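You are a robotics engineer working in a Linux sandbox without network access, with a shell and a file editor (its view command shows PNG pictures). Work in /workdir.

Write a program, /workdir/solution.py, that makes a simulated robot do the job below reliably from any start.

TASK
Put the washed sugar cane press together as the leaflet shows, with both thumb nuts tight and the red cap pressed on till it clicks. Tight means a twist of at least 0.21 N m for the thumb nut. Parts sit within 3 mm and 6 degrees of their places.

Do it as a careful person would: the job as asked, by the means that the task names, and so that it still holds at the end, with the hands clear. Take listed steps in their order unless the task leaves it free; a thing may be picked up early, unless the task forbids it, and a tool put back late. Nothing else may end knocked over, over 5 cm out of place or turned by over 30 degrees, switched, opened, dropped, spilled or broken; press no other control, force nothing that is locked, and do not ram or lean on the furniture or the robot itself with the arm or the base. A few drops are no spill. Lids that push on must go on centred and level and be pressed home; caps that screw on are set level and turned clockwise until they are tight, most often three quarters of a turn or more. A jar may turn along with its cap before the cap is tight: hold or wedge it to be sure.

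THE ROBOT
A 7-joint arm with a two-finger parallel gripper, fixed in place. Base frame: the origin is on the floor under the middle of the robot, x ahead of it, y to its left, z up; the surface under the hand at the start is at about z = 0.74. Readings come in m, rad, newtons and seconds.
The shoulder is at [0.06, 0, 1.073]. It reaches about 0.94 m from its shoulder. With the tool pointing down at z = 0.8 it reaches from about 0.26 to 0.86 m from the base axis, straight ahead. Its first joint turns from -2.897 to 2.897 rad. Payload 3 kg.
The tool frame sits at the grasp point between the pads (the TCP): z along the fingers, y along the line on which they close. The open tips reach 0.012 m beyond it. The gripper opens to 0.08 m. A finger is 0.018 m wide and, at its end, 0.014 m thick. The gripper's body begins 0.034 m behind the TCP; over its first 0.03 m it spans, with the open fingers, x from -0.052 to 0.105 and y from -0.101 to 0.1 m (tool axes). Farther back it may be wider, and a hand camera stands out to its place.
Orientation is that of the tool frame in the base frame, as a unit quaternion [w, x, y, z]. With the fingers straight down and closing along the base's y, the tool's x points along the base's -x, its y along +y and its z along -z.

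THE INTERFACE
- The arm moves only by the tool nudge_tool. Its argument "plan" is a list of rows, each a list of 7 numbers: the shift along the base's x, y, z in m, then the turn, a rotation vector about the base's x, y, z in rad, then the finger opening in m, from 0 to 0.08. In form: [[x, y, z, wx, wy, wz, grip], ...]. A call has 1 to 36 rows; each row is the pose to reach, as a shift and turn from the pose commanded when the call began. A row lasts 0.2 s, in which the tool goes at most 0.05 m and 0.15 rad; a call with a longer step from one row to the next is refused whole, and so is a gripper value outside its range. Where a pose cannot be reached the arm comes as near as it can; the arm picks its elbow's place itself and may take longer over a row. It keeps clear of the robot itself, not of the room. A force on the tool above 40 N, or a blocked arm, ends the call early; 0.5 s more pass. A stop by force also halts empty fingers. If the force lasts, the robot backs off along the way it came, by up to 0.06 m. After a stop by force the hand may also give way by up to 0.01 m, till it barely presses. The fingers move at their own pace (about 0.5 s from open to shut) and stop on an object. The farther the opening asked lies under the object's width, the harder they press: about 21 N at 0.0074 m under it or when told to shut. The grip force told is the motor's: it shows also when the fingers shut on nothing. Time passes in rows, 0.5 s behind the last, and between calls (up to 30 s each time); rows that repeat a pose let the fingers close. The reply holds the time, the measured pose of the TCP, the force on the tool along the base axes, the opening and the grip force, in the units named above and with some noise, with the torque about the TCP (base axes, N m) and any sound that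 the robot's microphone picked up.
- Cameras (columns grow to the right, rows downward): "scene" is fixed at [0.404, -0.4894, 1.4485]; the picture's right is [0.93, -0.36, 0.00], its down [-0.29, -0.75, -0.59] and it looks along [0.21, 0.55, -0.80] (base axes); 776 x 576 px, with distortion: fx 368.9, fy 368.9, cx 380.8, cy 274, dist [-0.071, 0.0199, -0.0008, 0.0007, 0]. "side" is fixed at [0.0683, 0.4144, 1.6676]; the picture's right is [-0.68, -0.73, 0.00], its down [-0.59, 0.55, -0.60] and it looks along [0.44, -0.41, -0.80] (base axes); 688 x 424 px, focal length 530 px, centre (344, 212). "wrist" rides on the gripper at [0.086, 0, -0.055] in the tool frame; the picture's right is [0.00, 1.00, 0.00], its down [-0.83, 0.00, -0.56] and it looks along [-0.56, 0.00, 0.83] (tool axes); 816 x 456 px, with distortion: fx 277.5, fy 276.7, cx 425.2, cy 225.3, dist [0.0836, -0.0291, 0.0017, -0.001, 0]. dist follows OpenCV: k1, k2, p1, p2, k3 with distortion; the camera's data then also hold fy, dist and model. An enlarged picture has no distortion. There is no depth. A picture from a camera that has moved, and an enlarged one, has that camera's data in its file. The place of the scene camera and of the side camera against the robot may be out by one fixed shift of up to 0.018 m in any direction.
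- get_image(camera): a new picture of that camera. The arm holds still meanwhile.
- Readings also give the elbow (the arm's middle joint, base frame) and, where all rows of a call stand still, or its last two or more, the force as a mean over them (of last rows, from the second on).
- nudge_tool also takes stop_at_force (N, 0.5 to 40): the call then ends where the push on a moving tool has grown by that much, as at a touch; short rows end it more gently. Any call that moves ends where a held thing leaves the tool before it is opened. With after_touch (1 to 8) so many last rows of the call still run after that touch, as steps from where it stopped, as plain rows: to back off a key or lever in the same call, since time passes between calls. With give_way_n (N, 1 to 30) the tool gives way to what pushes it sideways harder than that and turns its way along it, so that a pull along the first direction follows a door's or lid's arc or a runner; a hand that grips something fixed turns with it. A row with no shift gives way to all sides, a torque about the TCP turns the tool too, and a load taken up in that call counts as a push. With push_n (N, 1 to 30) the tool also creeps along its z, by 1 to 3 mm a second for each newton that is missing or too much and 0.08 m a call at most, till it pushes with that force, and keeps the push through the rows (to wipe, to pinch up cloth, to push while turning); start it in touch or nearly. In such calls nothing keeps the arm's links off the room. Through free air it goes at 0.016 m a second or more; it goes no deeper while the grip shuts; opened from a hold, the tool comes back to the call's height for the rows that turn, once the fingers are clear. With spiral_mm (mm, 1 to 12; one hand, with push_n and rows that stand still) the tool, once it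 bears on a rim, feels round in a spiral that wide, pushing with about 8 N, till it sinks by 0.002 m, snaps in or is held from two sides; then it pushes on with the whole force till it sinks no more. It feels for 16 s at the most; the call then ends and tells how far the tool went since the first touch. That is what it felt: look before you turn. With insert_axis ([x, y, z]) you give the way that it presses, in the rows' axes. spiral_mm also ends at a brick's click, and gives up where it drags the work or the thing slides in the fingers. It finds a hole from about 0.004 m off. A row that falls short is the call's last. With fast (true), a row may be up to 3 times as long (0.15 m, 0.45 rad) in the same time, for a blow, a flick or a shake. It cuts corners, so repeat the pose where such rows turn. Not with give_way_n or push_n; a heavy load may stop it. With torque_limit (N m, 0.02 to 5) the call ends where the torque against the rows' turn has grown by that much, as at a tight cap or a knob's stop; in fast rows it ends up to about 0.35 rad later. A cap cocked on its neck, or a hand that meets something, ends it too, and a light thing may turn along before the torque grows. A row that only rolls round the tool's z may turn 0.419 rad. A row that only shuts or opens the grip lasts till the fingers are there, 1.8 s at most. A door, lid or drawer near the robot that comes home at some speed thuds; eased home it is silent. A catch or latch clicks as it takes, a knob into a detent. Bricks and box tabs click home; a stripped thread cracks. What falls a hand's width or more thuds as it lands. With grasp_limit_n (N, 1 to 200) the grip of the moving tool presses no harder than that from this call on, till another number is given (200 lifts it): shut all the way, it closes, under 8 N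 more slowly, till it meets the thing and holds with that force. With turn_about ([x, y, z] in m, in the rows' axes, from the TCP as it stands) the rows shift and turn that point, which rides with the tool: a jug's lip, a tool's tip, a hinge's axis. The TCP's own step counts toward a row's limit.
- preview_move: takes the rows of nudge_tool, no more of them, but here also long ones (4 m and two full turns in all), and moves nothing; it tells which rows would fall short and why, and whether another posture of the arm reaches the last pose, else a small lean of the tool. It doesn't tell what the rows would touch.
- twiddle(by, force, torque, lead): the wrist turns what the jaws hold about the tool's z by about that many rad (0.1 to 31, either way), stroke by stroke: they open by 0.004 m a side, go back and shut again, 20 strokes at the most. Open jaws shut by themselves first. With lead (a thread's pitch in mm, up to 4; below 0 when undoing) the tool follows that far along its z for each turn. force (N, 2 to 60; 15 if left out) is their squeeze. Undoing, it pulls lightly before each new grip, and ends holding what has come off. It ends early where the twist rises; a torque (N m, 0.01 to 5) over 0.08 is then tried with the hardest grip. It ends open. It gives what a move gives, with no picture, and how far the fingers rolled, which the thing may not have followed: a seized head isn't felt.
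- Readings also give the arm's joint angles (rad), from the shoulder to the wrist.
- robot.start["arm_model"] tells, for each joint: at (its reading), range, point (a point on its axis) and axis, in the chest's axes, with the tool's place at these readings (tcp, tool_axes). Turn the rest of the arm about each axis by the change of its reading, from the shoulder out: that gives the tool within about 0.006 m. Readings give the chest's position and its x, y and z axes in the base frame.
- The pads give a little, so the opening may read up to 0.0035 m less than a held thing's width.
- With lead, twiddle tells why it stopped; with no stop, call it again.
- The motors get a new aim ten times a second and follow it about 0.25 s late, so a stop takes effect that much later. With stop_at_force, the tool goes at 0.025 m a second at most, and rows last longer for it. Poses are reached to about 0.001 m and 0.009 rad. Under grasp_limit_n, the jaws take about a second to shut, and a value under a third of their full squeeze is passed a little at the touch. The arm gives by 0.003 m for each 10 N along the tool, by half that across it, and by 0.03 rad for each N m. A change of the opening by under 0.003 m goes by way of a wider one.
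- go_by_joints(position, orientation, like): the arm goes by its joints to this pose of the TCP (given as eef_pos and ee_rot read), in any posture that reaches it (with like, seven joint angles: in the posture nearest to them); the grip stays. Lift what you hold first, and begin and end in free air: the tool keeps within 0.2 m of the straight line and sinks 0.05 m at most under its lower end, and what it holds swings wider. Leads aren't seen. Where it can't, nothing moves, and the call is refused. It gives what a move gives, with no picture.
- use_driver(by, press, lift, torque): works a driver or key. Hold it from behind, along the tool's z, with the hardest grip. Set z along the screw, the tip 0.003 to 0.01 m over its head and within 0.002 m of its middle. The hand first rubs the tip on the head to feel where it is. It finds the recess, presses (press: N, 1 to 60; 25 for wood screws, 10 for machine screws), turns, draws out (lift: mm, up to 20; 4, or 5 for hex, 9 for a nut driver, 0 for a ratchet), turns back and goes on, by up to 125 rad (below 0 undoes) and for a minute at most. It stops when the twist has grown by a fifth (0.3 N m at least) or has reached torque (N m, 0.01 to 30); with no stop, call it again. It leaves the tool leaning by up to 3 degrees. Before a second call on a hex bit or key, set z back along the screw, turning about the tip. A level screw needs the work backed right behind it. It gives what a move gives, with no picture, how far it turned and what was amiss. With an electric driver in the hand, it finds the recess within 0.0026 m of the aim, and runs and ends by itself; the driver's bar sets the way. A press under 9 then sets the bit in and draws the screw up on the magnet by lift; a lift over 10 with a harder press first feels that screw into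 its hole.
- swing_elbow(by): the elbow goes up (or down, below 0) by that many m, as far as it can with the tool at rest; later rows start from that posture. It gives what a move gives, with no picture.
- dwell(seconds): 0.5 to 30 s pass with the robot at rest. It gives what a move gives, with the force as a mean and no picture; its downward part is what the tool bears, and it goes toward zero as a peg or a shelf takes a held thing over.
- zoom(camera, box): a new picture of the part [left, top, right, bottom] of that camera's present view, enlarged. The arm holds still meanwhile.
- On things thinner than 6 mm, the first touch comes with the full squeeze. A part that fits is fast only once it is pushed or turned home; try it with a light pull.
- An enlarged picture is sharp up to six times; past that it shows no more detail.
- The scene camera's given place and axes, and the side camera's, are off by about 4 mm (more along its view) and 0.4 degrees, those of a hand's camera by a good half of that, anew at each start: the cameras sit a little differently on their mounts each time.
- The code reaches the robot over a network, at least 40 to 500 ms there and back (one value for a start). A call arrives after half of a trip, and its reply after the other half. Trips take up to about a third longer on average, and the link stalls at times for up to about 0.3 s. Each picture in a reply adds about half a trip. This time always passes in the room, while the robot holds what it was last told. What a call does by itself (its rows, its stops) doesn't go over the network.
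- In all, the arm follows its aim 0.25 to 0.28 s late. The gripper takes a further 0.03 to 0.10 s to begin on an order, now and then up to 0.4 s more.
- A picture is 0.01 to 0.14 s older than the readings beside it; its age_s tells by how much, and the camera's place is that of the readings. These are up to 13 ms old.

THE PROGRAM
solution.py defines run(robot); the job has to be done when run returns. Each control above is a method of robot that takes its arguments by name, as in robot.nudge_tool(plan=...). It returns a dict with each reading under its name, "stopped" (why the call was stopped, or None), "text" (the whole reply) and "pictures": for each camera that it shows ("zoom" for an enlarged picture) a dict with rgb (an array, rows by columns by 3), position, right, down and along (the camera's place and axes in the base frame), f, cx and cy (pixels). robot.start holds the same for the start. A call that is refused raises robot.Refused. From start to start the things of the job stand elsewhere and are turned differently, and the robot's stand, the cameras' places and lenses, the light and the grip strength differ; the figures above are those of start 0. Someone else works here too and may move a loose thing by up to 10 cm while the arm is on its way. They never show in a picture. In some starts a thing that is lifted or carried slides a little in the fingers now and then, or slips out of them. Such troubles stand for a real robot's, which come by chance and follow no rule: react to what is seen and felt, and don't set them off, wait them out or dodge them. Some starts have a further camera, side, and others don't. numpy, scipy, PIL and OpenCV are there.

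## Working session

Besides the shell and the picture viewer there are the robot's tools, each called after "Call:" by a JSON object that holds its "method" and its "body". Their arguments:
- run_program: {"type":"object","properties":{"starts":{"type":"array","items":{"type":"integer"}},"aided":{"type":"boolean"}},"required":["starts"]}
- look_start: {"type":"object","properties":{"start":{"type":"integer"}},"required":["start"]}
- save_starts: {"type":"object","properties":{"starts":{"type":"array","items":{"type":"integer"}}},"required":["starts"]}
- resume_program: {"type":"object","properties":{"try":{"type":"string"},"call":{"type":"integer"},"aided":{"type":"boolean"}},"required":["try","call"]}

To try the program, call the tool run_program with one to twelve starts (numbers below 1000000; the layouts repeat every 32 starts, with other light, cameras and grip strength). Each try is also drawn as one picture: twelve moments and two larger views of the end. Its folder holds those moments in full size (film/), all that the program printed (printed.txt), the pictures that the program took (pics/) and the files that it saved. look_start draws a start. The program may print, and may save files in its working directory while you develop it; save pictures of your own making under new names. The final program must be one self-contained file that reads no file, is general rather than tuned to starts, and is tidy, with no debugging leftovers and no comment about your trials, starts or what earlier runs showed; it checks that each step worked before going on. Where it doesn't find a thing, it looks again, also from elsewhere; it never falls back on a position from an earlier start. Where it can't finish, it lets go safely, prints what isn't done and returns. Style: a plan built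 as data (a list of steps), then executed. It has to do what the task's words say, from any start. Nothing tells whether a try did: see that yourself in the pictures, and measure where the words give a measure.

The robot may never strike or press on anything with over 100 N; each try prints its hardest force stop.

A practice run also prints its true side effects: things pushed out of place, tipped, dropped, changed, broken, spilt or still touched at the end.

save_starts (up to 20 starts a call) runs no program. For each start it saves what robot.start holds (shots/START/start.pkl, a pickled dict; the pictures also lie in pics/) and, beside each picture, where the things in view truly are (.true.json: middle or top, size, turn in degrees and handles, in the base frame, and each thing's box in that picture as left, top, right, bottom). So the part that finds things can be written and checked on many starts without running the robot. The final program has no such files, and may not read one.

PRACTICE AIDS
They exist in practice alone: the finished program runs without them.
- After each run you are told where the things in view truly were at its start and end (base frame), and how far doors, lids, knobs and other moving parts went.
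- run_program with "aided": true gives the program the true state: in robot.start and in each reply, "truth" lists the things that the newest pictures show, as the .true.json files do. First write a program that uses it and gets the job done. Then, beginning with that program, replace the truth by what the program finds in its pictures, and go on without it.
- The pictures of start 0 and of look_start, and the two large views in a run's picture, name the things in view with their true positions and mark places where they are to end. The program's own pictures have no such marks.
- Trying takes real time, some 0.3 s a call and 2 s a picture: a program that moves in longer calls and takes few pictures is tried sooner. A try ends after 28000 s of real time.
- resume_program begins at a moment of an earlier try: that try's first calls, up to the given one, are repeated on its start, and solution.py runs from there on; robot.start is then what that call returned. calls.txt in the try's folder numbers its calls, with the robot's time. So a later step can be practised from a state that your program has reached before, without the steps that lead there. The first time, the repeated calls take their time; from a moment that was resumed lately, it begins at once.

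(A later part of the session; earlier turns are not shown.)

```bash
cd /workdir && cat src/p2_vision.py src/p4_arm.py
```

```text
# ---------------------------------------------------------------- pictures and fitting

def look_up(image, pixels):
    grid = np.atleast_2d(pixels[..., 0]).astype(np.float32), np.atleast_2d(pixels[..., 1]).astype(np.float32)
    return cv2.remap(image, *grid, cv2.INTER_LINEAR).reshape(pixels.shape[:-1] + image.shape[2:])


class View:
    """A picture and the camera that took it. fix mends the camera's reported pose."""

    def __init__(self, picture, fix=np.eye(4), opening=None):
        self.rgb = np.asarray(picture["rgb"])
        axes = np.column_stack([picture["right"], picture["down"], picture["along"]])
        self.reported = pose(1000 * np.array(picture["position"]) - TABLE,
                             Rotation.from_matrix(axes).as_matrix())
        self.pose = self.reported @ fix
        self.focal = np.array([picture["f"], picture.get("fy", picture["f"])], float)
        self.centre = np.array([picture["cx"], picture["cy"]]) - 0.5
        self.lens = np.array(picture.get("dist", np.zeros(5)), float)
        self.size = np.array(self.rgb.shape[1::-1])
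        self.grains = {}
        self.clear = np.ones(self.rgb.shape[:2], np.float32)
        for solid in fingers(opening) if opening is not None else ():
            corners = self.project(carry(self.reported @ inv(MOUNT), surface(solid)))
            cv2.fillConvexPoly(self.clear, cv2.convexHull(corners.astype(np.int32)), 0)

    @property
    def eye(self):
        return self.pose[:3, 3]

    def project(self, points):
        seen = (points - self.eye) @ self.pose[:3, :3]
        flat = seen[..., :2] / np.maximum(seen[..., 2:], 1e-3)
        if self.lens.any():
            k1, k2, p1, p2, k3 = self.lens
            x, y = flat[..., 0], flat[..., 1]
            r2 = np.minimum(x * x + y * y, 3.2)
            gain = 1 + r2 * (k1 + r2 * (k2 + r2 * k3))
            flat = np.stack([x * gain + 2 * p1 * x * y + p2 * (r2 + 2 * x * x),
                             y * gain + p1 * (r2 + 2 * y * y) + 2 * p2 * x * y], axis=-1)
        return np.clip(self.centre + self.focal * flat, -9999, 9999)

    def shows(self, points):
        return look_up(self.clear, self.project(points)) > 0.99

    def scale(self, point):
        """Pixels to the mm at a point."""
        return self.focal[0] / max((point - self.eye) @ self.pose[:3, 2], 20)

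    def across(self, place, edges):
        """Where edge points of a thing at that place (or places) show, and the normals there."""
        pixels = self.project(carry(place, edges[:, :3]))
        along = unit(self.project(carry(place, edges[:, :3] + 0.1 * edges[:, 3:])) - pixels)
        return pixels, along[..., ::-1] * (1, -1)

    def slopes(self, blur):
        image = cv2.GaussianBlur(22 * np.sqrt(self.rgb.astype(np.float32) + 10), (0, 0), blur)
        return cv2.Sobel(image, -1, 1, 0) / 8, cv2.Sobel(image, -1, 0, 1) / 8

    @cached_property
    def sharp_slopes(self):
        return self.slopes(0.9)

    def grain(self, blur):
        """The direction of the edges, as the cosine and sine of its double, fading where they are faint."""
        if blur not in self.grains:
            gx, gy = self.slopes(blur)
            xx, xy, yy = ((a * b).sum(axis=2) for a, b in ((gx, gx), (gx, gy), (gy, gy)))
            self.grains[blur] = np.dstack([xx - yy, 2 * xy]) / (xx + yy + 25 / blur ** 1.4)[..., None]
        return self.grains[blur]

    def agreement(self, places, middle, edges, step):
        """How many of a thing's edge points the picture bears out, at each of places round a middle one."""
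        nx, ny = self.across(middle, edges)[1].T
        grain = self.grain(1.5 ** round(np.log(max(1, 0.45 * step * self.scale(middle[:3, 3]))) / np.log(1.5)))
        found = look_up(grain, self.project(carry(places, edges[:, :3])))
        return found[..., 0] @ (nx * nx - ny * ny) + found[..., 1] @ (2 * nx * ny)

    def nearest_edges(self, pixels, normals, reach):
        """How far along its normal each point has an edge of the picture, and if it has one."""
        offsets = np.arange(-np.ceil(2 * reach) - 1, np.ceil(2 * reach) + 2) / 2
        grid = (pixels[:, None] + offsets[:, None] * normals[:, None]).astype(np.float32)
        gx, gy = (cv2.remap(slope, grid, None, cv2.INTER_CUBIC) for slope in self.sharp_slopes)
        nx, ny = normals[:, 0, None, None], normals[:, 1, None, None]
        steep, askew = norm(gx * nx + gy * ny, axis=2), norm(gx * ny - gy * nx, axis=2)
        mid = steep[:, 1:-1]
        peak = (mid >= steep[:, :-2]) & (mid > steep[:, 2:]) & (mid > 2.2) & (mid > 1.5 * askew[:, 1:-1])
        worth = peak * np.minimum(mid, 25) ** 0.5 * np.exp(-(offsets[1:-1] / reach) ** 2)
        best, rows = worth.argmax(axis=1), np.arange(len(pixels))
        before, at, after = (steep[rows, best + k] for k in range(3))
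        fine = np.clip(0.25 * (before - after) / np.minimum(before - 2 * at + after, -1e-6), -0.5, 0.5)
        return offsets[best + 1] + fine, worth.max(axis=1) > 0


def sighted(shape, place, view, screens=()):
    """The edges of a thing that a view shows. screens are (pose, solids) that may hide them."""
    edges = shape.outline((inv(place) @ view.pose)[:3, 3])
    points = carry(place, edges[:, :3])
    clear = view.shows(points)
    for frame, solids in screens:
        back = inv(frame)
        clear &= ~hidden(carry(back, points), (back @ view.pose)[:3, 3], solids, 0.2)
    return edges[clear]


def rank(shape, places, views, step, screens=(), most=1000):
    """How well the views' edges agree with a thing at each of places that lie step apart."""
    marks = np.zeros(len(places))
    changes = np.flatnonzero(np.diff(places[:, :3, :3], axis=0).any(axis=(1, 2)))
    for members in np.split(np.arange(len(places)), changes + 1):
        middle, weight = pose(places[members, :3, 3].mean(axis=0), places[members[0], :3, :3]), 1e-6
        for view in views:
            edges = sighted(shape, middle, view, screens)
            edges = edges[::len(edges) // most + 1]
            if len(edges) >= 10:
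                scale = view.scale(middle[:3, 3])
                marks[members] += scale * view.agreement(places[members], middle, edges, step)
                weight += scale * len(edges)
        marks[members] /= weight
    return marks


def screens_of(things):
    return [(thing.place, thing.shape.solids) for thing in things]


def credit(thing, known, views):
    """How well the views bear out a thing, less what they show of the known things that it would hide."""
    def count(each, view, screens):
        edges = sighted(each.shape, each.place, view, screens_of(screens))
        return (view.agreement(each.place, each.place, edges, 0.5), len(edges)) if len(edges) else (0, 0)

    near = [other for other in known if other.distance(thing.cloud).min() < 25]
    gain, weight = 0.0, 1.0
    for view in views:
        borne_out, in_sight = count(thing, view, known)
        gain += borne_out - sum(count(other, view, [])[0] - count(other, view, [thing])[0] for other in near)
        weight += max(in_sight, 0.7 * count(thing, view, [])[1], 30)
    return gain / weight


def refine(shape, start, views, slack, reaches, pivot=None, screens=(), mount_slack=(0,) * 6):
    """Fit a thing's edges to the views' edges.

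    slack says how far it may shift along and turn about the axes of pivot; mount_slack does the
    same for the camera on its mount. Gives the pose, the share of edges found and the mount's change.
    """
    pivot = start if pivot is None else pivot
    rest = inv(pivot) @ start
    slack = np.array([*slack, *mount_slack], float)
    free = np.flatnonzero(slack)
    state, support = np.zeros(12), 0.0

    def placed(values, view):
        return view.pose @ inv(twist(values[6:])) @ inv(view.pose) @ pivot @ twist(values[:6]) @ rest

    for reach in reaches:
        slopes, misses, hits = [], [], []
        for view in views:
            place = placed(state, view)
            edges = sighted(shape, place, view, screens)
            if len(edges) < 10:
                continue
            scale = view.scale(carry(place, edges[:, :3]).mean(axis=0))
            pixels, normals = view.across(place, edges)
            miss, hit = view.nearest_edges(pixels, normals, max(1.0, reach * scale))
            moved = np.array([placed(state + 1e-3 * slack * (np.arange(12) == i), view) for i in free])
            change = ((view.project(carry(moved, edges[:, :3])) - pixels) * normals).sum(axis=2).T
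            slopes.append(1e3 * change[hit] / scale)
            misses.append(miss[hit] / scale)
            hits.append(hit)
        if sum(map(len, misses)) < 8:
            return start, 0.0, np.eye(4)
        slopes, misses = np.vstack(slopes), np.concatenate(misses)
        support = np.concatenate(hits).mean()
        trust = 40 * len(hits) / len(misses) / 0.2 ** 2
        step = np.zeros(len(free))
        for _ in range(6):
            weights = trust / (1 + ((misses - slopes @ step) / (0.35 * reach)) ** 2)
            step = np.linalg.solve(slopes.T @ (slopes * weights[:, None]) + np.eye(len(free)),
                                   slopes.T @ (weights * misses) - state[free] / slack[free])
        state[free] += step * slack[free]
    return pivot @ twist(state[:6]) @ rest, support, twist(state[6:])


def grid_of(start, pivot, xs=(0,), ys=(0,), zs=(0,), turns=(np.eye(4),)):
    """The start pose turned about the pivot by each of turns and shifted along the pivot's axes."""
    moves = np.array(np.meshgrid(xs, ys, zs)).reshape(3, -1).T @ pivot[:3, :3].T
    places = np.repeat([pivot @ each @ inv(pivot) @ start for each in turns], len(moves), axis=0)
    places[:, :3, 3] += np.tile(moves, (len(turns), 1))
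    return places


def span(reach, step):
    return np.arange(-round(reach / step), round(reach / step) + 1) * step


def best_fit(shape, places, views, step, slack, pivot=None, screens=(), tries=3):
    """Refine the likeliest few of the places; gives the best pose and its share of edges found."""
    marks = rank(shape, places, views, step, screens)
    probes = np.vstack(shape.edges)[::7, :3]
    reaches = (1.3 * step, step, 0.7 * step, 0.5, 0.4, 0.35)
    fits = []
    for _ in range(tries):
        start = places[marks.argmax()]
        about = start if pivot is None else start @ pivot
        fits.append(refine(shape, start, views, slack, reaches, about, screens)[:2])
        marks[norm(carry(places - start, probes), axis=2).max(axis=1) < 1.8 * step] = -1
    return max(fits, key=lambda fit: fit[1])


# ---------------------------------------------------------------- the arm

DOWN = turn(y=np.pi)
ROLL_MIDDLE, ROLL_SWING = 45 * DEG, 159 * DEG
SHORT = "it fell short"


def azimuth(place):
    return heading(place[:3, 3] - SHOULDER)


def posture(tool):
    """A tool pose as the arm feels it: its lean (outward frame) and its roll from the outward line."""
    axes = turn(z=-azimuth(tool)) @ tool @ DOWN
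    sideways = np.cross((0, 0, 1), axes[:3, 2])
    lean = unit(sideways) * tilt(axes)
    roll = heading((turn(*-lean) @ axes)[:3, 0])
    return lean, ROLL_MIDDLE + wrap(roll - ROLL_MIDDLE)


def wrist(tool):
    axis, outward = tool[:3, 2], turn(z=azimuth(tool))[:3, 0]
    return tool[:3, 3] - 207 * axis - 88 * unit(outward - axis * (outward @ axis))


def stretch(tool):
    return norm(wrist(tool) - SHOULDER)


def reachable(tool):
    lean, roll = posture(tool)
    return 228 < stretch(tool) < 711 and abs(roll - ROLL_MIDDLE) < ROLL_SWING - 0.5 * abs(lean[0])


def awkward(tool):
    """A cost that grows with a sideways lean and toward the limits of the wrist's roll and of the reach."""
    lean, roll = posture(tool)
    return (lean[0] / 0.6) ** 2 + ((roll - ROLL_MIDDLE) / ROLL_SWING) ** 4 + (max(stretch(tool) - 690, 0) / 12) ** 2


def within_reach(tool):
    excess = stretch(tool) - np.clip(stretch(tool), 228, 711)
    return pose(-excess * unit(wrist(tool) - SHOULDER) * (1, 1, 0)) @ tool


def lowest(solids, place):
    """The height of the lowest corner of these solids."""
    x, y, long, wide, radius, bottom, top = np.array(solids).T
    up = place[2, :3]
    return place[2, 3] + np.min(x * up[0] + y * up[1] - long * abs(up[0]) - wide * abs(up[1])
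                                - radius * norm(up[:2]) + np.minimum(bottom * up[2], top * up[2]))


def between(start, end):
    """Poses from start to end, a row apart, that roll the way the wrist allows and keep off the stand."""
    (lean0, roll0), (lean1, roll1) = posture(start), posture(end)
    swing = abs(roll1 - roll0 + wrap(azimuth(end) - azimuth(start))) + norm(lean1 - lean0)
    count = int(max(norm(end[:3, 3] - start[:3, 3]) / 32, swing / 0.125)) + 1
    nearest = min(320, *(norm((each[:3, 3] - SHOULDER)[:2]) for each in (start, end)))
    poses = []
    for share in np.arange(1, count + 1) / count:
        place = start[:3, 3] + share * (end[:3, 3] - start[:3, 3])
        outward = (place - SHOULDER)[:2]
        place[:2] = SHOULDER[:2] + unit(outward) * max(norm(outward), nearest)
        poses.append(pose(place) @ turn(z=heading(outward)) @ turn(*(lean0 + share * (lean1 - lean0)))
                     @ turn(z=roll0 + share * (roll1 - roll0)) @ DOWN)
    return poses


def viewpoint(target, facing, slant, distance):
    """The tool's pose at which the camera looks at a target, by slant from straight down."""
    aim = turn(z=facing) @ turn(y=-slant) @ DOWN
    tool = turn(z=facing) @ turn(y=26 * DEG - slant) @ DOWN
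    return pose(target - distance * aim[:3, 2] - tool[:3, :3] @ MOUNT[:3, 3]) @ tool


class Arm:
    """The robot's controls, in the frame in which the hand camera reports its place."""

    def __init__(self, robot):
        self.robot = robot
        self.fix = np.eye(4)
        self.reply = robot.start
        self.sounds = ""
        self.opening = 80.0
        self.wide = View(robot.start["pictures"]["wrist"])
        self.skew = np.zeros(3)
        self.skew = (self.wide.reported @ inv(MOUNT) - self.tool)[:3, 3]
        self.aim = self.tool

    @property
    def tool(self):
        w, x, y, z = self.reply["ee_rot"]
        return pose(1000 * np.array(self.reply["eef_pos"]) - TABLE + self.skew,
                    Rotation.from_quat((x, y, z, w)).as_matrix())

    @property
    def gap(self):
        return 1000 * self.reply["grip_width"]

    @property
    def heard_click(self):
        return "snap" in self.sounds or "click" in self.sounds

    def call(self, control, **arguments):
        self.reply = getattr(self.robot, control)(**arguments)
        self.sounds += "".join(row for row in self.reply["text"].splitlines() if row.startswith("heard"))
        trace_call(self, control, arguments)  #D
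        return self.reply["stopped"]

    def follow(self, poses, opening=None, **options):
        """Go through the poses. Gives the reason if the arm was stopped on its way."""
        self.opening = self.opening if opening is None else float(np.clip(opening, 0, 80))
        poses = self.spaced(poses)
        while poses:
            rows = []
            for target in poses[:36]:
                rotation = turn_between(self.aim, target)
                if norm(rotation) > 2.9:
                    break
                rows.append([*((target - self.aim)[:3, 3] / 1000).tolist(), *rotation.tolist(),
                             self.opening / 1000])
            stopped = self.call("nudge_tool", plan=rows, **options)
            self.aim, poses = poses[len(rows) - 1], poses[len(rows):]
            if stopped or "push_n" in options or norm((self.tool - self.aim)[:3, 3]) > 6 \
                    or norm(turn_between(self.tool, self.aim)) > 0.06:
                self.aim = self.tool
                return stopped or (None if "push_n" in options else SHORT)
        return None

    def spaced(self, poses):
        """The poses, with more put in where a step would be too long for one row."""
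        last, result = self.aim, []
        for target in poses:
            move, rotation = (target - last)[:3, 3], turn_between(last, target)
            count = int(max(norm(move) / 48, norm(rotation) / 0.145)) + 1
            result += [pose(last[:3, 3] + k / count * move, turn(*k / count * rotation)[:3, :3] @ last[:3, :3])
                       for k in range(1, count + 1)]
            last = target
        return result

    def grip(self, opening):
        return self.follow([self.aim] * 3, opening)

    def settle(self, target, within, point=np.eye(4)):
        """Work off the sideways miss that the joints' friction leaves, for a point that rides with the tool."""
        for _ in range(4):
            miss = ((target - self.tool) @ point)[:2, 3]
            if norm(miss) < within:
                break
            self.follow([shift(*0.8 * miss) @ self.aim] * 2)

    @property
    def winding(self):
        """How far the first and third joints have turned against each other."""
        return abs(self.reply["joint angles"][2])

    def unwind(self):
        """Bring the elbow back over the line from the shoulder to the hand."""
        if self.winding > 1.2:
            self.follow([within_reach(shift(z=max(360 - self.aim[2, 3], 0)) @ self.aim)])
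            joints = self.reply["joint angles"]
            like = [float(azimuth(self.tool)), 0.0, 0.0, joints[3], 0.0, joints[5], joints[6]]
            with suppress(self.robot.Refused):
                self.call("go_by_joints", position=list(self.reply["eef_pos"]), orientation=list(self.reply["ee_rot"]), like=like)
            self.aim = self.tool
        elif self.winding > 0.5:
            self.call("swing_elbow", by=0.2)

    def picture(self, camera="wrist"):
        picture = self.robot.get_image(camera=camera)["pictures"][camera]
        trace_picture(self, picture)  #D
        return View(picture, self.fix, self.gap) if camera == "wrist" else View(picture)

    def zoom(self, points, border=8.0):
        """An enlarged picture of the hand camera that shows these points and border mm around them."""
        self.wide.pose = self.tool @ MOUNT @ self.fix
        pixels = self.wide.project(points)
        middle = np.clip((pixels.min(axis=0) + pixels.max(axis=0)) / 2, 20, self.wide.size - 20)
        half = np.ptp(pixels, axis=0) / 2 + border * self.wide.scale(points.mean(axis=0))
        half = np.maximum(half, self.wide.size / 12)
        box = [*np.maximum(middle - half, 0), *np.minimum(middle + half, self.wide.size)]
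        picture = self.robot.zoom(camera="wrist", box=[round(side) for side in box])["pictures"]["zoom"]
        trace_picture(self, picture)  #D
        return View(picture, self.fix, self.gap)
```

```bash
cd /workdir && cat src/p3_detect.py src/dev.py scen_slip.py st.py build.py
```

```text
# ---------------------------------------------------------------- finding things

CELL = 3.0
BENCH = (-276, 400, -585, 585)    # the part of the table that is searched, in the press's frame
FAMILIES = (("carton",), ("leaflet",), ("holder",), ("plate",), ("crank",), ("gear",), ("cap",),
            ("bushing", "nut"), ("strainer",), ("short roller", "long roller"))


def attitudes(shape):
    """The ways in which a thing may be turned after a fall."""
    notch = np.clip(5.5 / shape.size, 5 * DEG, 18 * DEG)
    tip = max(notch, 9 * DEG)
    for lean in np.linspace(0, shape.topple * DEG, round(shape.topple * DEG / tip) + 1):
        bearings = np.linspace(0, 2 * np.pi, int(2 * np.pi * np.sin(lean) / tip) + 1, endpoint=False)
        for bearing, yaw in product(bearings, np.arange(0, shape.period or notch, notch)):
            for rest in shape.rests if shape.topple < 90 else shape.rests[:1]:
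                yield turn(*lean * turn(z=bearing)[:2, 0]) @ turn(z=yaw) @ pose(axes=rest[:3, :3])


class Chart:
    """A piece of the table seen from above, put together from views."""

    def __init__(self, frame, bounds, views):
        self.frame, self.views = frame, views
        x, y = np.meshgrid(np.arange(*bounds[:2], CELL), np.arange(*bounds[2:], CELL))
        self.cells = np.dstack([x, y, 0 * x])
        self.tints = [self.classify(view) for view in views]

    def points(self, z):
        return carry(self.frame, self.cells + (0, 0, z))

    def classify(self, view):
        """Masks of a view's colours, judged against the table's colour."""
        image = np.log(cv2.GaussianBlur(view.rgb.astype(np.float32), (0, 0), 0.7) + 8)
        green = (image[..., 1] - image[..., 0] > 0.11) & (image[..., 1] - image[..., 2] > 0.03)
        ground = carry(self.frame, np.dstack(np.meshgrid(span(220, 10) - 50, span(580, 10), [0])))
        seen = look_up(image, view.project(ground))[view.shows(ground)]
        r, g, b = cv2.split(image - np.median(seen, axis=0).astype(np.float32) if len(seen) else image)
        red = r - g > 0.6
        gold = (g - b > 0.2) & ~green
        plain = ~(red | gold | green)
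        busy = norm(np.concatenate(view.slopes(1.0), axis=2), axis=2) > 7
        steel = plain & ((2 * g - b - r < -0.065) | busy)
        return {"green": green, "red": red, "gold": gold, "dark": plain & (g < -0.6), "steel": steel}

    def tint(self, name, z):
        """How much of a colour each cell shows at a height, over all views that see it."""
        total, weight, points = 0.0, 1e-3, self.points(z)
        for view, masks in zip(self.views, self.tints):
            pixels = view.project(points)
            sharpness = (400 / norm(points - view.eye, axis=2)) ** 2
            total = total + sharpness * look_up(masks[name] * view.clear, pixels)
            weight = weight + sharpness * look_up(view.clear, pixels)
        return (total / weight).astype(np.float32)

    def matches(self, evidence, marks, yaws, taken, count):
        """The poses at which the marks, turned by one of yaws, cover most and their surroundings least."""
        half = int(norm(marks[:, :2], axis=1).max() / CELL) + 5
        fits = []
        for yaw in yaws:
            inner = np.zeros((2 * half + 1,) * 2, np.float32)
            inner[tuple(np.round(carry(turn(z=yaw), marks)[:, 1::-1] / CELL + half).astype(int).T)] = 1
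            inner = cv2.morphologyEx(inner, cv2.MORPH_CLOSE, np.ones((3, 3) if half < 40 else (7, 7)))
            outer = cv2.dilate(inner, np.ones((3, 3)), iterations=3) - inner
            fits.append(cv2.filter2D(evidence, -1, inner / inner.sum() - 0.8 * outer / outer.sum(),
                                     borderType=cv2.BORDER_REPLICATE))
        best, which = np.max(fits, axis=0) * ~taken, np.argmax(fits, axis=0)
        found = []
        while len(found) < count and best.max() > 0.15:
            cell = np.unravel_index(best.argmax(), best.shape)
            found.append((best[cell], self.frame @ upright(*self.cells[cell][:2], yaws[which[cell]])))
            best[norm(self.cells - self.cells[cell], axis=2) < max(22, half)] = 0
        return found

    def offers(self, kinds, known, count):
        """For each likely spot, a (mark, thing) of each of these kinds that look alike."""
        shape, offers = SHAPES[kinds[0]], []
        for rest in shape.rests:
            cloud, level = carry(rest, shape.cloud), carry(rest, np.array([[0, 0, shape.level]]))[0, 2]
            cloud = cloud[abs(cloud[:, 2] - level) < 45]
            size = norm(cloud[:, :2], axis=1).max()
            step, notch = max(2.0, size / 40), max(5 / size, 3 * DEG)
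            period = shape.period if abs(rest[2, 2]) > 0.99 else 2 * np.pi
            yaws = span(min(period / 2, shape.swing), notch) if period > 1 else [0.0]
            turns = [turn(z=yaw + flip) for yaw in span(min(period / 2, 4 * notch), notch)
                     for flip in ((0, np.pi) if np.ptp(yaws) > 4 else (0,))]
            taken = np.any([(thing.distance(self.points(level)) < 8) | (thing.distance(self.points(3)) < 6)
                            for thing in known], axis=0)
            for colour, start in self.matches(self.tint(shape.tint, level), cloud, yaws, taken,
                                              count + (2 if size > 90 else 10)):
                places = grid_of(start @ rest, start, span(5 * step, step), span(size / 6 + 3 * step, step), turns=turns)
                offers.append([])
                for kind in kinds:
                    place = places[rank(SHAPES[kind], places, self.views, step).argmax()]
                    place = refine(SHAPES[kind], place, self.views, (3, 3, 0, 0, 0, 0.05 * (period > 0)),
                                   (3, 2.5, 2, 2), place @ inv(rest))[0]
                    mark = rank(SHAPES[kind], place[None], self.views, 1.0)[0] + 0.3 * colour
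                    offers[-1].append((mark, Thing(kind, place)))
        return offers

    def search(self, wanted, known):
        """Finds up to so many things of each kind, clear of those that are known."""
        found = []
        for family in FAMILIES:
            kinds = [kind for kind in family if wanted.get(kind)]
            count, chosen = sum(wanted[kind] for kind in kinds), []
            offers = self.offers(kinds, known + found, count) if kinds else []
            for offer in sorted(offers, key=lambda offer: -max(mark for mark, _ in offer)):
                mark, thing = max(offer, key=lambda each: each[0])
                others = known + found + [each[0][1] for each in chosen]
                free = all((other.distance(thing.cloud) < 1).mean() < 0.12 for other in others)
                trace_offer(offer, free)  #D
                if free and mark > 0.33 and len(chosen) < count:
                    chosen.append(offer)
            chosen.sort(key=lambda offer: offer[-1][0] - offer[0][0])
            found += [offer[0 if rank_ < wanted[kinds[0]] else -1][1] for rank_, offer in enumerate(chosen)]
        return found

    def relief(self, known, border):
        """The height of the upright things among the known, on these cells and a border of more cells."""
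        rows, columns = (np.arange(-border, count + border) * CELL for count in self.cells.shape[:2])
        points = carry(self.frame, np.dstack(np.meshgrid(columns, rows, [0])) + self.cells[0, 0])
        heights = np.zeros(points.shape[:2], np.float32)
        for thing in (thing for thing in known if tilt(thing.place) < 10 * DEG):
            x, y, _ = np.moveaxis(carry(inv(thing.place), points), -1, 0)
            for solid in thing.shape.solids:
                heights = np.maximum(heights, (beside(solid, x, y) < -1) * (thing.place[2, 3] + solid[6]))
        return heights

    def landings(self, shape, known):
        """Stacks of the poses in which a fallen thing may rest on the table, on the press or sunk in a hole."""
        border = int(shape.size / CELL) + 1
        ground, (rows, columns) = self.relief(known, border), self.cells.shape[:2]
        skip = 1 + (shape.size > 65)
        for attitude in attitudes(shape):
            cloud = carry(attitude, shape.cloud - shape.middle)
            below = np.full((2 * border + 1,) * 2, np.inf)
            np.minimum.at(below, tuple(np.round(cloud[:, 1::-1] / CELL + border).astype(int).T), cloud[:, 2])
            z = reduce(np.maximum, (ground[i:i + rows:skip, j:j + columns:skip] - below[i, j]
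                                    for i, j in np.argwhere(below < np.inf)))
            middles = np.dstack([self.cells[::skip, ::skip, :2], z]).reshape(-1, 3)
            if tilt(attitude) < 40 * DEG:
                perched = middles[middles[:, 2] + below.min() > 48]
                middles = np.vstack([middles, *(perched - (0, 0, down) for down in (5, 10, 15))])
            places = np.repeat([attitude @ shift(*-shape.middle)], len(middles), axis=0)
            places[:, :3, 3] += middles
            yield self.frame @ places

    def coloured(self, shape, places):
        """The share of a thing's surface that shows its colour, at each of the places."""
        probes = carry(places, 0.8 * (shape.cloud[::len(shape.cloud) // 12] - shape.middle) + shape.middle)
        return np.mean([look_up(masks[shape.tint] * view.clear, view.project(probes)).mean(axis=1)
                        for view, masks in zip(self.views, self.tints)], axis=0)

    def hunt(self, kind, known):
        """The likeliest pose of a thing that may lie any way up, as (mark, thing)."""
        shape, likely = SHAPES[kind], []
        for places in self.landings(shape, known):
            colours = self.coloured(shape, places)
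            likeliest = (colours > max(0.4, colours.max() - 0.35)).nonzero()
            places, colours = places[likeliest], colours[likeliest]
            tiles = (places[:, :2, 3] - places[:, :2, 3].min(axis=0, initial=9999)) // 90 @ (1, 100)
            for tile in np.unique(tiles):
                members = np.flatnonzero(tiles == tile)
                marks = rank(shape, places[members], self.views, CELL + shape.size / 50, most=70) + 0.3 * colours[members]
                likely += [(marks[i], places[members[i]].copy()) for i in np.argsort(-marks)[:3]]
        starts, fits = [], [(0.0, None)]
        for _, place in sorted(likely, key=lambda each: -each[0]):
            twins = [other for other in starts if norm(carry(place - other, shape.middle[None])) < 8]
            if len(starts) < 40 and len(twins) < 8 and sum(place[:3, 2] @ other[:3, 2] > 0.9 for other in twins) < 2:
                starts.append(place)
        for start in starts:
            thing = Thing(kind, refine(shape, start, self.views, (3, 3, 3, 0.2, 0.2, 0.1 * bool(shape.period)),
                                       (4, 3, 2, 1.5, 1, 0.7, 0.5), start @ shift(*shape.middle), screens_of(known))[0])
            if all(norm(other.middle - thing.middle) > 9 for other in known):
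                fits.append((credit(thing, known, self.views), thing))
        trace_hunt(self, fits, known)  #D
        return max(fits, key=lambda fit: fit[0])


def spot_press(view):
    """The likeliest pose of the press in a view, by its green rim and sockets, with a mark up to 1."""
    chart = Chart(np.eye(4), (-100, 1000, -750, 950), [view])
    green, best = chart.tint("green", 50), (0.0, None)
    cells = np.dstack(np.meshgrid(span(135, CELL), span(135, CELL), [0]))
    for yaw in np.arange(0, 360, 6) * DEG:
        x, y, _ = np.moveaxis(carry(turn(z=-yaw), cells), -1, 0)
        edge = beside(slab(*TRAY, 0, 0), x, y)
        socket = np.min([np.hypot(x - at[0], y - at[1]) for at in SOCKETS], axis=0)
        zones = (0.6, (edge < 1) & (edge > -6)), (0.4, socket < 17), (-1.0, (edge < -12) & (socket > 25))
        fit = cv2.filter2D(green, -1, sum(weight * zone / zone.sum() for weight, zone in zones))
        if fit.max() > best[0]:
            best = fit.max(), upright(*chart.cells[np.unravel_index(fit.argmax(), fit.shape)][:2], yaw)
    return best


def calibrate(press, views):
    """From views all round the press: its pose, the camera's true place on its mount, and the support."""
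    shape = SHAPES["press"]
    places = grid_of(press, press, span(34, 2), span(34, 2), turns=[turn(z=yaw) for yaw in span(6 * DEG, 3 * DEG)])
    fits = [best_fit(shape, places, [view], 2, (8, 8, 8, 0.01, 0.01, 0.05)) for view in views]
    rows = np.vstack([support ** 2 * np.hstack([np.eye(3, 2), -view.pose[:3, :3], fit[:3, 3:]])
                      for view, (fit, support) in zip(views, fits)])
    x, y, *offset = np.linalg.lstsq(rows[:, :5], rows[:, 5], rcond=None)[0]
    press = upright(x, y, heading(sum(support ** 2 * fit[:3, 0] for fit, support in fits)))
    for view in views:
        view.pose = view.pose @ shift(*offset)
    press, support, change = refine(shape, press, views, (5, 5, 0, 0, 0, 0.05),
                                    (2, 1.5, 1, 0.7, 0.5, 0.5, 0.4, 0.35), mount_slack=(4, 4, 4, 0.006, 0.006, 0.006))
    log('calib', np.array([s for _, s in fits]), ps(press), support, (shift(*offset) @ change)[:3, 3], 1000 * turn_between(np.eye(4), change))  #D
    return press, inv(views[0].reported) @ views[0].pose @ change, support
import os, pickle, time, traceback, base64
_LOG=None; _T0=time.time(); _STATE={'calls':0,'pics':0,'fits':0,'from':0}; RESUME=None; STOP_AT=99; MAXT=8
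def log(*a):
    global _LOG
    if _LOG is None: _LOG=open('log.txt','w')
    print(*[np.round(x,2).tolist() if isinstance(x,(np.ndarray,float,np.floating)) else x for x in a],file=_LOG,flush=True)
def ps(m):
    return '(%.1f %.1f %.1f yaw %.1f tilt %.1f)'%(*m[:3,3],np.degrees(heading(m[:3,0])),np.degrees(tilt(m)))
def ts(m):
    l,r=posture(m); return '(%.1f %.1f %.1f roll %.1f lean %.1f,%.1f)'%(*m[:3,3],np.degrees(r),*np.degrees(l[:2]))
def trace_call(arm,control,args):
    _STATE['calls']+=1; r=arm.reply
    known=('t:','eef_pos','ee_rot','ft_','grip_width','grasp_force','joint','elbow','chest','mean force','truth')
    extra=[l for l in r['text'].splitlines() if not l.startswith(known)]
    a=' '.join(str(len(v)) if k=='plan' else '%s=%s'%(k[:5],np.round(v,3)) for k,v in args.items())
    log('   #%d t%.0f %s'%(_STATE['calls'],r['t'],control[:2]),a,ts(arm.tool),'w%.1f'%arm.gap,'F%.0f,%.0f,%.1f'%tuple(r['ft_force']),'T%.2f,%.2f,%.2f'%tuple(r['ft_torque']),'q%.1f,%.1f,%.1f'%tuple(np.array(r['joint angles'])[[0,2,6]]),(' | '.join(extra) or r['stopped'] or '').split('; the commanded')[0].replace('the force on the tool changed by as much as was asked','force'))
def trace_picture(arm,picture):
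    _STATE['calls']+=1; _STATE['pics']+=1
    d=(View(picture).reported@inv(MOUNT)-arm.tool)[:3,3]
    if 0.3<norm(d)<50: log('   skew',d)
def trace_fit(name,view,shape,start,place,support,frame=None):
    _STATE['fits']+=1; n=_STATE['fits']
    frame=np.eye(4) if frame is None else frame; R=frame[:3,:3].T
    log('  fit%d %s %.2f'%(n,name,support),'d',R@(place-start)[:3,3],'rot',np.degrees(R@turn_between(start,place)).round(1),ps(place) if name=='inspect' else '')
    im=cv2.cvtColor(view.rgb,cv2.COLOR_RGB2BGR)
    for p in view.project(carry(place,sighted(shape,place,view)[:,:3])):
        cv2.circle(im,(int(p[0]*16),int(p[1]*16)),16,(0,0,255),-1,cv2.LINE_AA,4)
    cv2.imwrite('fit%03d.jpg'%n,im)
    keep('fit%03d'%n,dict(name=name,rgb=cv2.imencode('.jpg',view.rgb,[1,97])[1],view={k:v for k,v in vars(view).items() if k in('reported','pose','focal','centre','lens','size')},kind=[k for k in SHAPES if SHAPES[k] is shape][0],start=start,place=place,frame=frame,gap=_STATE['job'].arm.gap,things=[(t.kind,t.place,t.fixed) for t in _STATE['job'].things]))
def keep(name,obj):
    pickle.dump(obj,open(name+'.pkl','wb'))
OFFERS=[]
def trace_offer(offer,free):
    OFFERS.append((offer,free))
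def resume(job):
    _STATE['job']=job
    if RESUME is None: return False
    s=pickle.loads(base64.b64decode(RESUME)); job.things=[Thing(*t) for t in s['things']]; job.press=job.things[0]
    a=job.arm; a.fix,a.skew,a.opening=s['fix'],s['skew'],s['opening']; a.aim=a.tool; _STATE['from']=s['index']; _STATE['calls']=s['calls']
    return True
def skip(job,step):
    i=[k for k,s in enumerate(PLAN) if s is step][0]
    if i>=STOP_AT: raise SystemExit('stop')
    a=job.arm; keep('state%02d'%i,dict(things=[(t.kind,t.place,t.fixed) for t in job.things],fix=a.fix,skew=a.skew,opening=a.opening,index=i,calls=_STATE['calls']))
    log('STEP',i,step.kind,step.at,'after call',_STATE['calls'],'real %.0f'%(time.time()-_T0))
    return False
def trace_survey(job,views):
    keep('survey%d'%job.surveys,dict(press=job.press.place,things=[(t.kind,t.place,t.fixed) for t in job.things],views=[dict(rgb=cv2.imencode('.png',v.rgb)[1],view={k:x for k,x in vars(v).items() if k in('reported','pose','focal','centre','lens','size')},gap=80) for v in views]))
    log('  found','; '.join('%s %d,%d%s'%(t.kind[:7],*t.place[:2,3],' L' if tilt(t.place)>0.2 else '') for t in job.things if not t.fixed))
def trace_scene(job):
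    _STATE['trouble']=n=_STATE.get('trouble',0)+1
    for c in ('wrist','scene'): cv2.imwrite('trouble%d_%s.jpg'%(n,c),job.arm.picture(c).rgb[...,::-1])
    if n>MAXT: raise SystemExit('too many troubles')
HUNTS=[]
def trace_hunt(chart,fits,known):
    HUNTS.append(fits)
    if 'job' not in _STATE: return
    _STATE['hunts']=n=_STATE.get('hunts',0)+1; fits=sorted(fits[1:],key=lambda f:-f[0])
    log('  hunt%d'%n,*['%s %.2f %s'%(t.kind,m,ps(t.place)) for m,t in fits[:2]])
    keep('hunt%d'%n,dict(frame=chart.frame,cells=(chart.cells[0,0],chart.cells[-1,-1]),known=[(t.kind,t.place,t.fixed) for t in known],fits=[(m,t.kind,t.place) for m,t in fits],views=[dict(rgb=cv2.imencode('.png',v.rgb)[1],view={k:x for k,x in vars(v).items() if k in('reported','pose','focal','centre','lens','size')},gap=80) for v in chart.views]))
    if fits: cv2.imwrite('hunt%d.jpg'%n,overlay(chart.views,fits[0][1]))
def overlay(views,t,size=260):
    out=[]
    for v in views:
        c=carry(t.place,t.shape.middle[None])[0]; k=size/(2.9*t.shape.size*v.scale(c)); p0=v.project(c)
        im=cv2.warpAffine(cv2.cvtColor(v.rgb,cv2.COLOR_RGB2BGR),np.array([[k,0,size/2-k*p0[0]],[0,k,size/2-k*p0[1]]]),(size,size),flags=cv2.INTER_CUBIC)
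        for p in (v.project(carry(t.place,sighted(t.shape,t.place,v)[:,:3]))-p0)*k+size/2: cv2.circle(im,(int(p[0]*16),int(p[1]*16)),14,(0,0,255),-1,cv2.LINE_AA,4)
        out.append(im)
    return np.hstack(out)
_call = Arm.call
def _slippy(self, control, **a):
    job = _STATE['job']
    if 'rng' not in _STATE:
        seed = int(abs(self.robot.start['eef_pos'][0]) * 1e5 + abs(self.robot.start['eef_pos'][1]) * 1e4) + SALT
        _STATE['rng'] = rng = np.random.default_rng(seed); _STATE['lifts'] = 0
        _STATE['drops'] = {int(rng.integers(1, 5)), int(rng.integers(5, 19))}; log('DROPS', _STATE['drops'])
    if control == 'nudge_tool' and job.held and len(a['plan']) > 7 and 'stop_at_force' not in a and _STATE.get('was') is not job.hold and _STATE.get('fresh'):
        _STATE['lifts'] += 1; _STATE['fresh'] = False
        if _STATE['lifts'] in _STATE['drops']:
            n = len(a['plan']); cut = int(min(n - 1, 30) * _STATE['rng'].uniform(0.15, 1) ** 0.6)
            rows = [list(r) for r in (a['plan'] + [a['plan'][-1]] * 6)[:cut + 2]]
            rows += [list(rows[-1]) for _ in range(4)]
            for r in rows[cut:cut + 3]: r[6] = min(0.08, self.gap / 1000 + 0.03)
            _call(self, control, plan=rows); log('DROP', job.held.kind, cut, n, (inv(job.press.place) @ job.load)[:3, 3])
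            self.aim = self.tool
            return 'the held thing left the tool'
    if not job.held: _STATE['fresh'] = True
    return _call(self, control, **a)
Arm.call = _slippy
from t10 import *
def state(run,s,n=None):
    fs=sorted(glob.glob(f'runs/{run}_start{s}/survey*.pkl'),key=lambda f:int(f.split('survey')[1][:-4])); d=pickle.load(open(fs[-1] if n is None else fs[n-1],'rb'))
    return [Thing(*t) for t in d['things']],d['press']
def why(room,tool,op): return [(t.kind,round(Room([t]).near(fingers(op),tool)),round(Room([t]).near(PALM,tool)),round(Room([t]).clearance(tool,op))) for t in room.things if Room([t]).clearance(tool,op)<3]
import sys,glob,re,base64,pickle
mode=sys.argv[1]; extra=sys.argv[2:]
src=''.join(open(f).read() for f in sorted(glob.glob('src/p*.py')))
if mode=='final':
    src=''.join(l for l in src.splitlines(True) if not l.rstrip().endswith('#D'))
else:
    src+='\n\n'+open('src/dev.py').read()
    for f in extra:
        if f.endswith('.pkl'):
            src+='\nRESUME=%r\n'%base64.b64encode(open(f,'rb').read()).decode(); print('resume after call',pickle.load(open(f,'rb'))['calls'])
        elif '=' in f: src+='\n'+f+'\n'
        else: src+='\n'+open(f).read()
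open('S.py' if mode=='lib' else 'solution.py','w').write(src)
```

```bash
cd /workdir && ls runs | tail -20; grep -n "TROUBLE\|DROP\| grip \|STEP" runs/017_start43/log.txt | cut -c1-220
```

```text
016_start13
016_start33
016_start34
016_start35
016_start37
016_start39
016_start4
016_start41
016_start46
016_start47
016_start6
016_start8
017_start32
017_start33
017_start36
017_start37
017_start38
017_start40
017_start43
017_start45
2:DROPS {1, 13}
34:STEP 0 strainer (-70.0, 0.0) after call 31 real 154
35: grip strainer (713.3 233.6 24.5 roll 45.4 lean 0.0,-0.0) [0.0, 0.0, 24.5] 60 1.02 False
40: grip strainer (713.2 233.8 24.5 roll 45.4 lean 0.0,-0.0) [0.0, 0.0, 24.5] 60 1.02 False
44:TROUBLE the fingers met something on their way down to the strainer
62: grip strainer (772.0 219.0 24.5 roll 48.0 lean 0.0,-0.0) [0.0, 0.0, 24.5] 60 1.02 False
67: grip strainer (771.7 219.1 24.5 roll 48.0 lean 0.0,-0.0) [0.0, 0.0, 24.5] 60 1.02 False
74:DROP strainer 14 20 [-69.96, 2.18, 120.4]
75:TROUBLE the strainer slipped out of the fingers
101: grip strainer (431.6 298.8 65.2 roll 126.3 lean -14.3,-10.0) [0.0, 0.0, 24.5] 60 4.28 (473.3 191.6 0.0 yaw -120.0 tilt 0.0)
120: grip strainer (474.5 188.1 24.6 roll 100.6 lean 0.1,-0.1) [0.0, 0.0, 24.5] 60 1.4 False
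139:STEP 1 bushing (-16.1, 0.0) after call 122 real 508
140: grip bushing (557.7 260.1 27.5 roll 97.5 lean 0.0,0.0) [0.0, 0.0, 27.5] 46 1.42 False
144: grip bushing (557.5 260.8 27.5 roll 97.4 lean 0.0,0.0) [0.0, 0.0, 27.5] 46 1.41 False
165:STEP 2 bushing (16.3, 36.0) after call 139 real 542
166: grip bushing (623.2 269.8 27.5 roll 59.5 lean 0.0,-0.0) [0.0, 0.0, 27.5] 46 1.02 False
171: grip bushing (623.5 270.2 27.5 roll 59.5 lean 0.0,-0.0) [0.0, 0.0, 27.5] 46 1.02 False
188:STEP 3 bushing (16.3, -36.0) after call 152 real 576
189: grip bushing (326.2 158.8 17.0 roll 14.3 lean -1.2,4.8) [0.0, 0.0, 17.0] 46 1.56 (473.3 191.6 0.0 yaw 100.0 tilt 0.0)
193: grip bushing (326.3 159.3 17.0 roll 14.2 lean -1.2,4.8) [0.0, 0.0, 17.0] 46 1.56 (473.3 191.6 0.0 yaw 100.0 tilt 0.0)
208: grip bushing (474.4 190.6 27.5 roll 55.2 lean -0.0,-0.0) [0.0, 0.0, 27.5] 46 1.4 False
213: grip bushing (474.3 190.1 27.5 roll 55.3 lean -0.0,-0.0) [0.0, 0.0, 27.5] 46 1.4 False
229:STEP 4 short roller (16.3, 36.0) after call 180 real 629
230: grip short roller (212.8 361.7 99.0 roll 48.0 lean 0.0,-0.0) [0.0, 0.0, 99.0] 29 1.02 False
235: grip short roller (212.4 362.3 99.0 roll 47.9 lean 0.0,-0.0) [0.0, 0.0, 99.0] 29 1.02 False
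255:STEP 5 short roller (16.3, -36.0) after call 197 real 648
256: grip short roller (315.1 522.0 28.7 roll 42.0 lean -30.1,33.4) [-6.36, 0.0, 54.36] 63 16.33 (218.4 474.1 0.0 yaw 80.0 tilt 0.0)
261: grip short roller (316.1 522.7 28.6 roll 46.0 lean -24.3,38.9) [-6.27, -1.11, 54.36] 63 15.23 (218.4 474.1 0.0 yaw 70.0 tilt 0.0)
275: grip short roller (218.8 474.4 99.0 roll 48.6 lean -0.0,0.0) [0.0, 0.0, 99.0] 29 1.02 False
282: grip short roller (218.9 473.4 99.0 roll 48.7 lean -0.0,0.0) [0.0, 0.0, 99.0] 29 1.02 False
303:STEP 6 long roller (-16.1, 0.0) after call 232 real 701
304: grip long roller (223.8 731.9 102.0 roll 47.7 lean 0.0,-0.0) [0.0, 0.0, 102.0] 29 1.02 False
310: grip long roller (223.9 733.0 102.0 roll 47.7 lean 0.0,-0.0) [0.0, 0.0, 102.0] 29 1.02 False
325:STEP 7 plate (0, 0) after call 246 real 725
326: grip plate (395.8 544.9 16.0 roll 171.9 lean 0.0,0.0) [-11.08, -126.64, 16.0] 0 7.71 (555.0 412.5 0.0 yaw -124.7 tilt 0.0)
331: grip plate (396.0 545.6 16.0 roll 172.0 lean 0.0,0.0) [-11.08, -126.64, 16.0] 0 13.76 (586.4 388.0 0.0 yaw -124.6 tilt 0.0)
338: grip plate (557.0 409.6 17.0 roll -74.1 lean -0.0,-0.0) [0.0, -30.0, 17.0] 76 12.36 False
344: grip plate (563.1 398.6 17.0 roll -78.2 lean -0.0,-0.0) [0.0, -15.0, 17.0] 76 5.28 False
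354:TROUBLE the plate slipped out of the fingers
382: grip plate (573.6 389.2 16.3 roll -77.4 lean -0.1,0.1) [0.0, 0.0, 17.0] 76 5.03 False
390:DROP plate 14 27 [63.96, -57.55, 183.21]
391:TROUBLE the plate slipped out of the fingers
418:TROUBLE no plate was found
444:TROUBLE no plate was found
471:TROUBLE no plate was found
494:TROUBLE no plate was found
523:TROUBLE no plate was found
```

```bash
cd /workdir && cat t10.py t13.py | cut -c1-260
```

```text
from t8 import *
def spots_of(press):
    x,y=np.meshgrid(np.arange(-210,170,20.),np.arange(-500,501,20.)); spots=carry(press,np.column_stack([x.ravel(),y.ravel(),0*x.ravel()]))
    r=norm((spots-SHOULDER)[:,:2],axis=1); return spots[(r>400)&(r<700)]
def seats_of(press,step): return [press@upright(*step.at,(step.phase+yaw)*DEG,step.foot) for yaw in np.arange(0,360,step.every)]
def get(things,th,seats,press,o,verbose=False):
    for _ in range(6):
        t=time.time(); room=Room(things)
        try: w=next_move(room,th,seats,spots_of(press))
        except Trouble: o.append('%s STUCK r%d %s t%.0f'%(th.kind,norm((th.place[:3,3]-SHOULDER)[:2]),carry(inv(press),mid(th)[None])[0,:2].round(),time.time()-t)); return None
        if w.place is None: return w.grip
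        l,r=posture(w.thing.place@w.grip.tool); l2,r2=posture(w.place@w.grip.tool)
        if verbose or w.grip.cost>7 or w.thing is not th or tilt(th.place)>1 or time.time()-t>5 or not w.grip.width: o.append('%s%s r%d tilt%d>%d lean%d,%d>%d,%d z%.0f c%.0f t%.0f'%('BLOCKER ' if w.thing is not th else '' if w.grip.width else 'SHOVE %d '%apart
        w.thing.place=come_to_rest(w.thing.shape,w.place)
    o.append('LOOP')
def sim(TT,press,name):
    things=[Thing('press',press,True)]+TT; o=[]; t0=time.time()
    for step in PLAN:
        kind=step.kind; seats=seats_of(press,step)
        th=min((t for t in things if t.kind==kind and not t.fixed),key=lambda t:(not direct(Room(things),t,seats,1),apart(t.place,press)),default=None)
        if th is None: o.append('no '+kind); continue
        g=get(things,th,seats,press,o); room=Room(things)
        if g and g.cost>5: o.append('%s tight %.1f off %d open %d'%(kind,g.cost,g.tool[1,3],g.opening-g.width))
        th.place=room.without(th).best_place(seats,g.tool,g.width+8) if g else seats[0]; th.fixed=True
        if g:
            c=room.without(th).admits(th.place@g.tool,g.width+8)
            if c<0: o.append('seat %s %.1f'%(kind,c))
    print(name,'t%.0f'%(time.time()-t0),'; '.join(o),flush=True)
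if __name__=='__main__':
  for s in map(int,sys.argv[1:]):
    d=load(glob.glob(f'runs/*_start{s}/data.pkl')[0])
    sim(true_things(d['truth']),d['press'],s)
from t10 import *
import importlib.util
def upto(s,n):
    d=load(glob.glob(f'runs/*_start{s}/data.pkl')[0]); press=d['press']; things=[Thing('press',press,True)]+true_things(d['truth'])
    for step in PLAN:
        th=min((t for t in things if t.kind==step.kind and not t.fixed),key=lambda t:(not direct(Room(things),t,seats_of(press,step),1),apart(t.place,press)))
        if n==0: return things,th,press,step
        n-=1; th.place=seats_of(press,step)[0]; th.fixed=True
def scan(things,th,leans,zs,backs=(0,3,6,9),spins=None):
    room=Room(things).without(th); R=[]
    w=th.shape.stations[0][3]
    for z,lean,spin,back in product(zs,leans,spins or th.shape.spins,backs):
        tool=th.place@shift(z=z)@turn(z=spin*DEG)@turn(y=-lean*DEG)@DOWN@shift(z=-back)
        if reachable(tool) and clears_table(tool,w+5): R.append((round(room.admits(tool,w+5),1),z,lean,spin,back))
    print(th.kind,len(R),sorted(R)[::-1][:12])
if __name__=='__main__':
    things,th,press,step=upto(1,12); scan(things,th,range(-50,51,5),(14,17))
    things,th,press,step=upto(9,9); scan(things,th,range(-50,51,5),(14,),(0,3,6))
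    things,th,press,step=upto(11,7)
    room=Room(things); others=room.without(th); cloud=th.cloud; middle=(cloud.min(0)+cloud.max(0))/2
    for angle in heading(th.place[:3,0])+np.arange(4)*90*DEG:
        way=turn(z=angle)[:3,0]; behind=middle*(1,1,0)+(((cloud-middle)@way).min()-21)*way
        print('way',(inv(press)[:3,:3]@way).round(2),[round(others.near(th.shape.solids,pose(f*way)@th.place)) for f in range(0,261,40)])
        for side,lean in product((90,-90),range(-30,31,10)):
            tool=upright(*behind[:2],angle+side*DEG)@turn(y=lean*DEG)@DOWN; tool=above(tool,3-lowest(fingers(0),tool))
            a=[round(others.admits(pose(f*way)@tool,0)) for f in range(0,261,40)]
            if a[0]>0: print('  ',side,lean,a)
```

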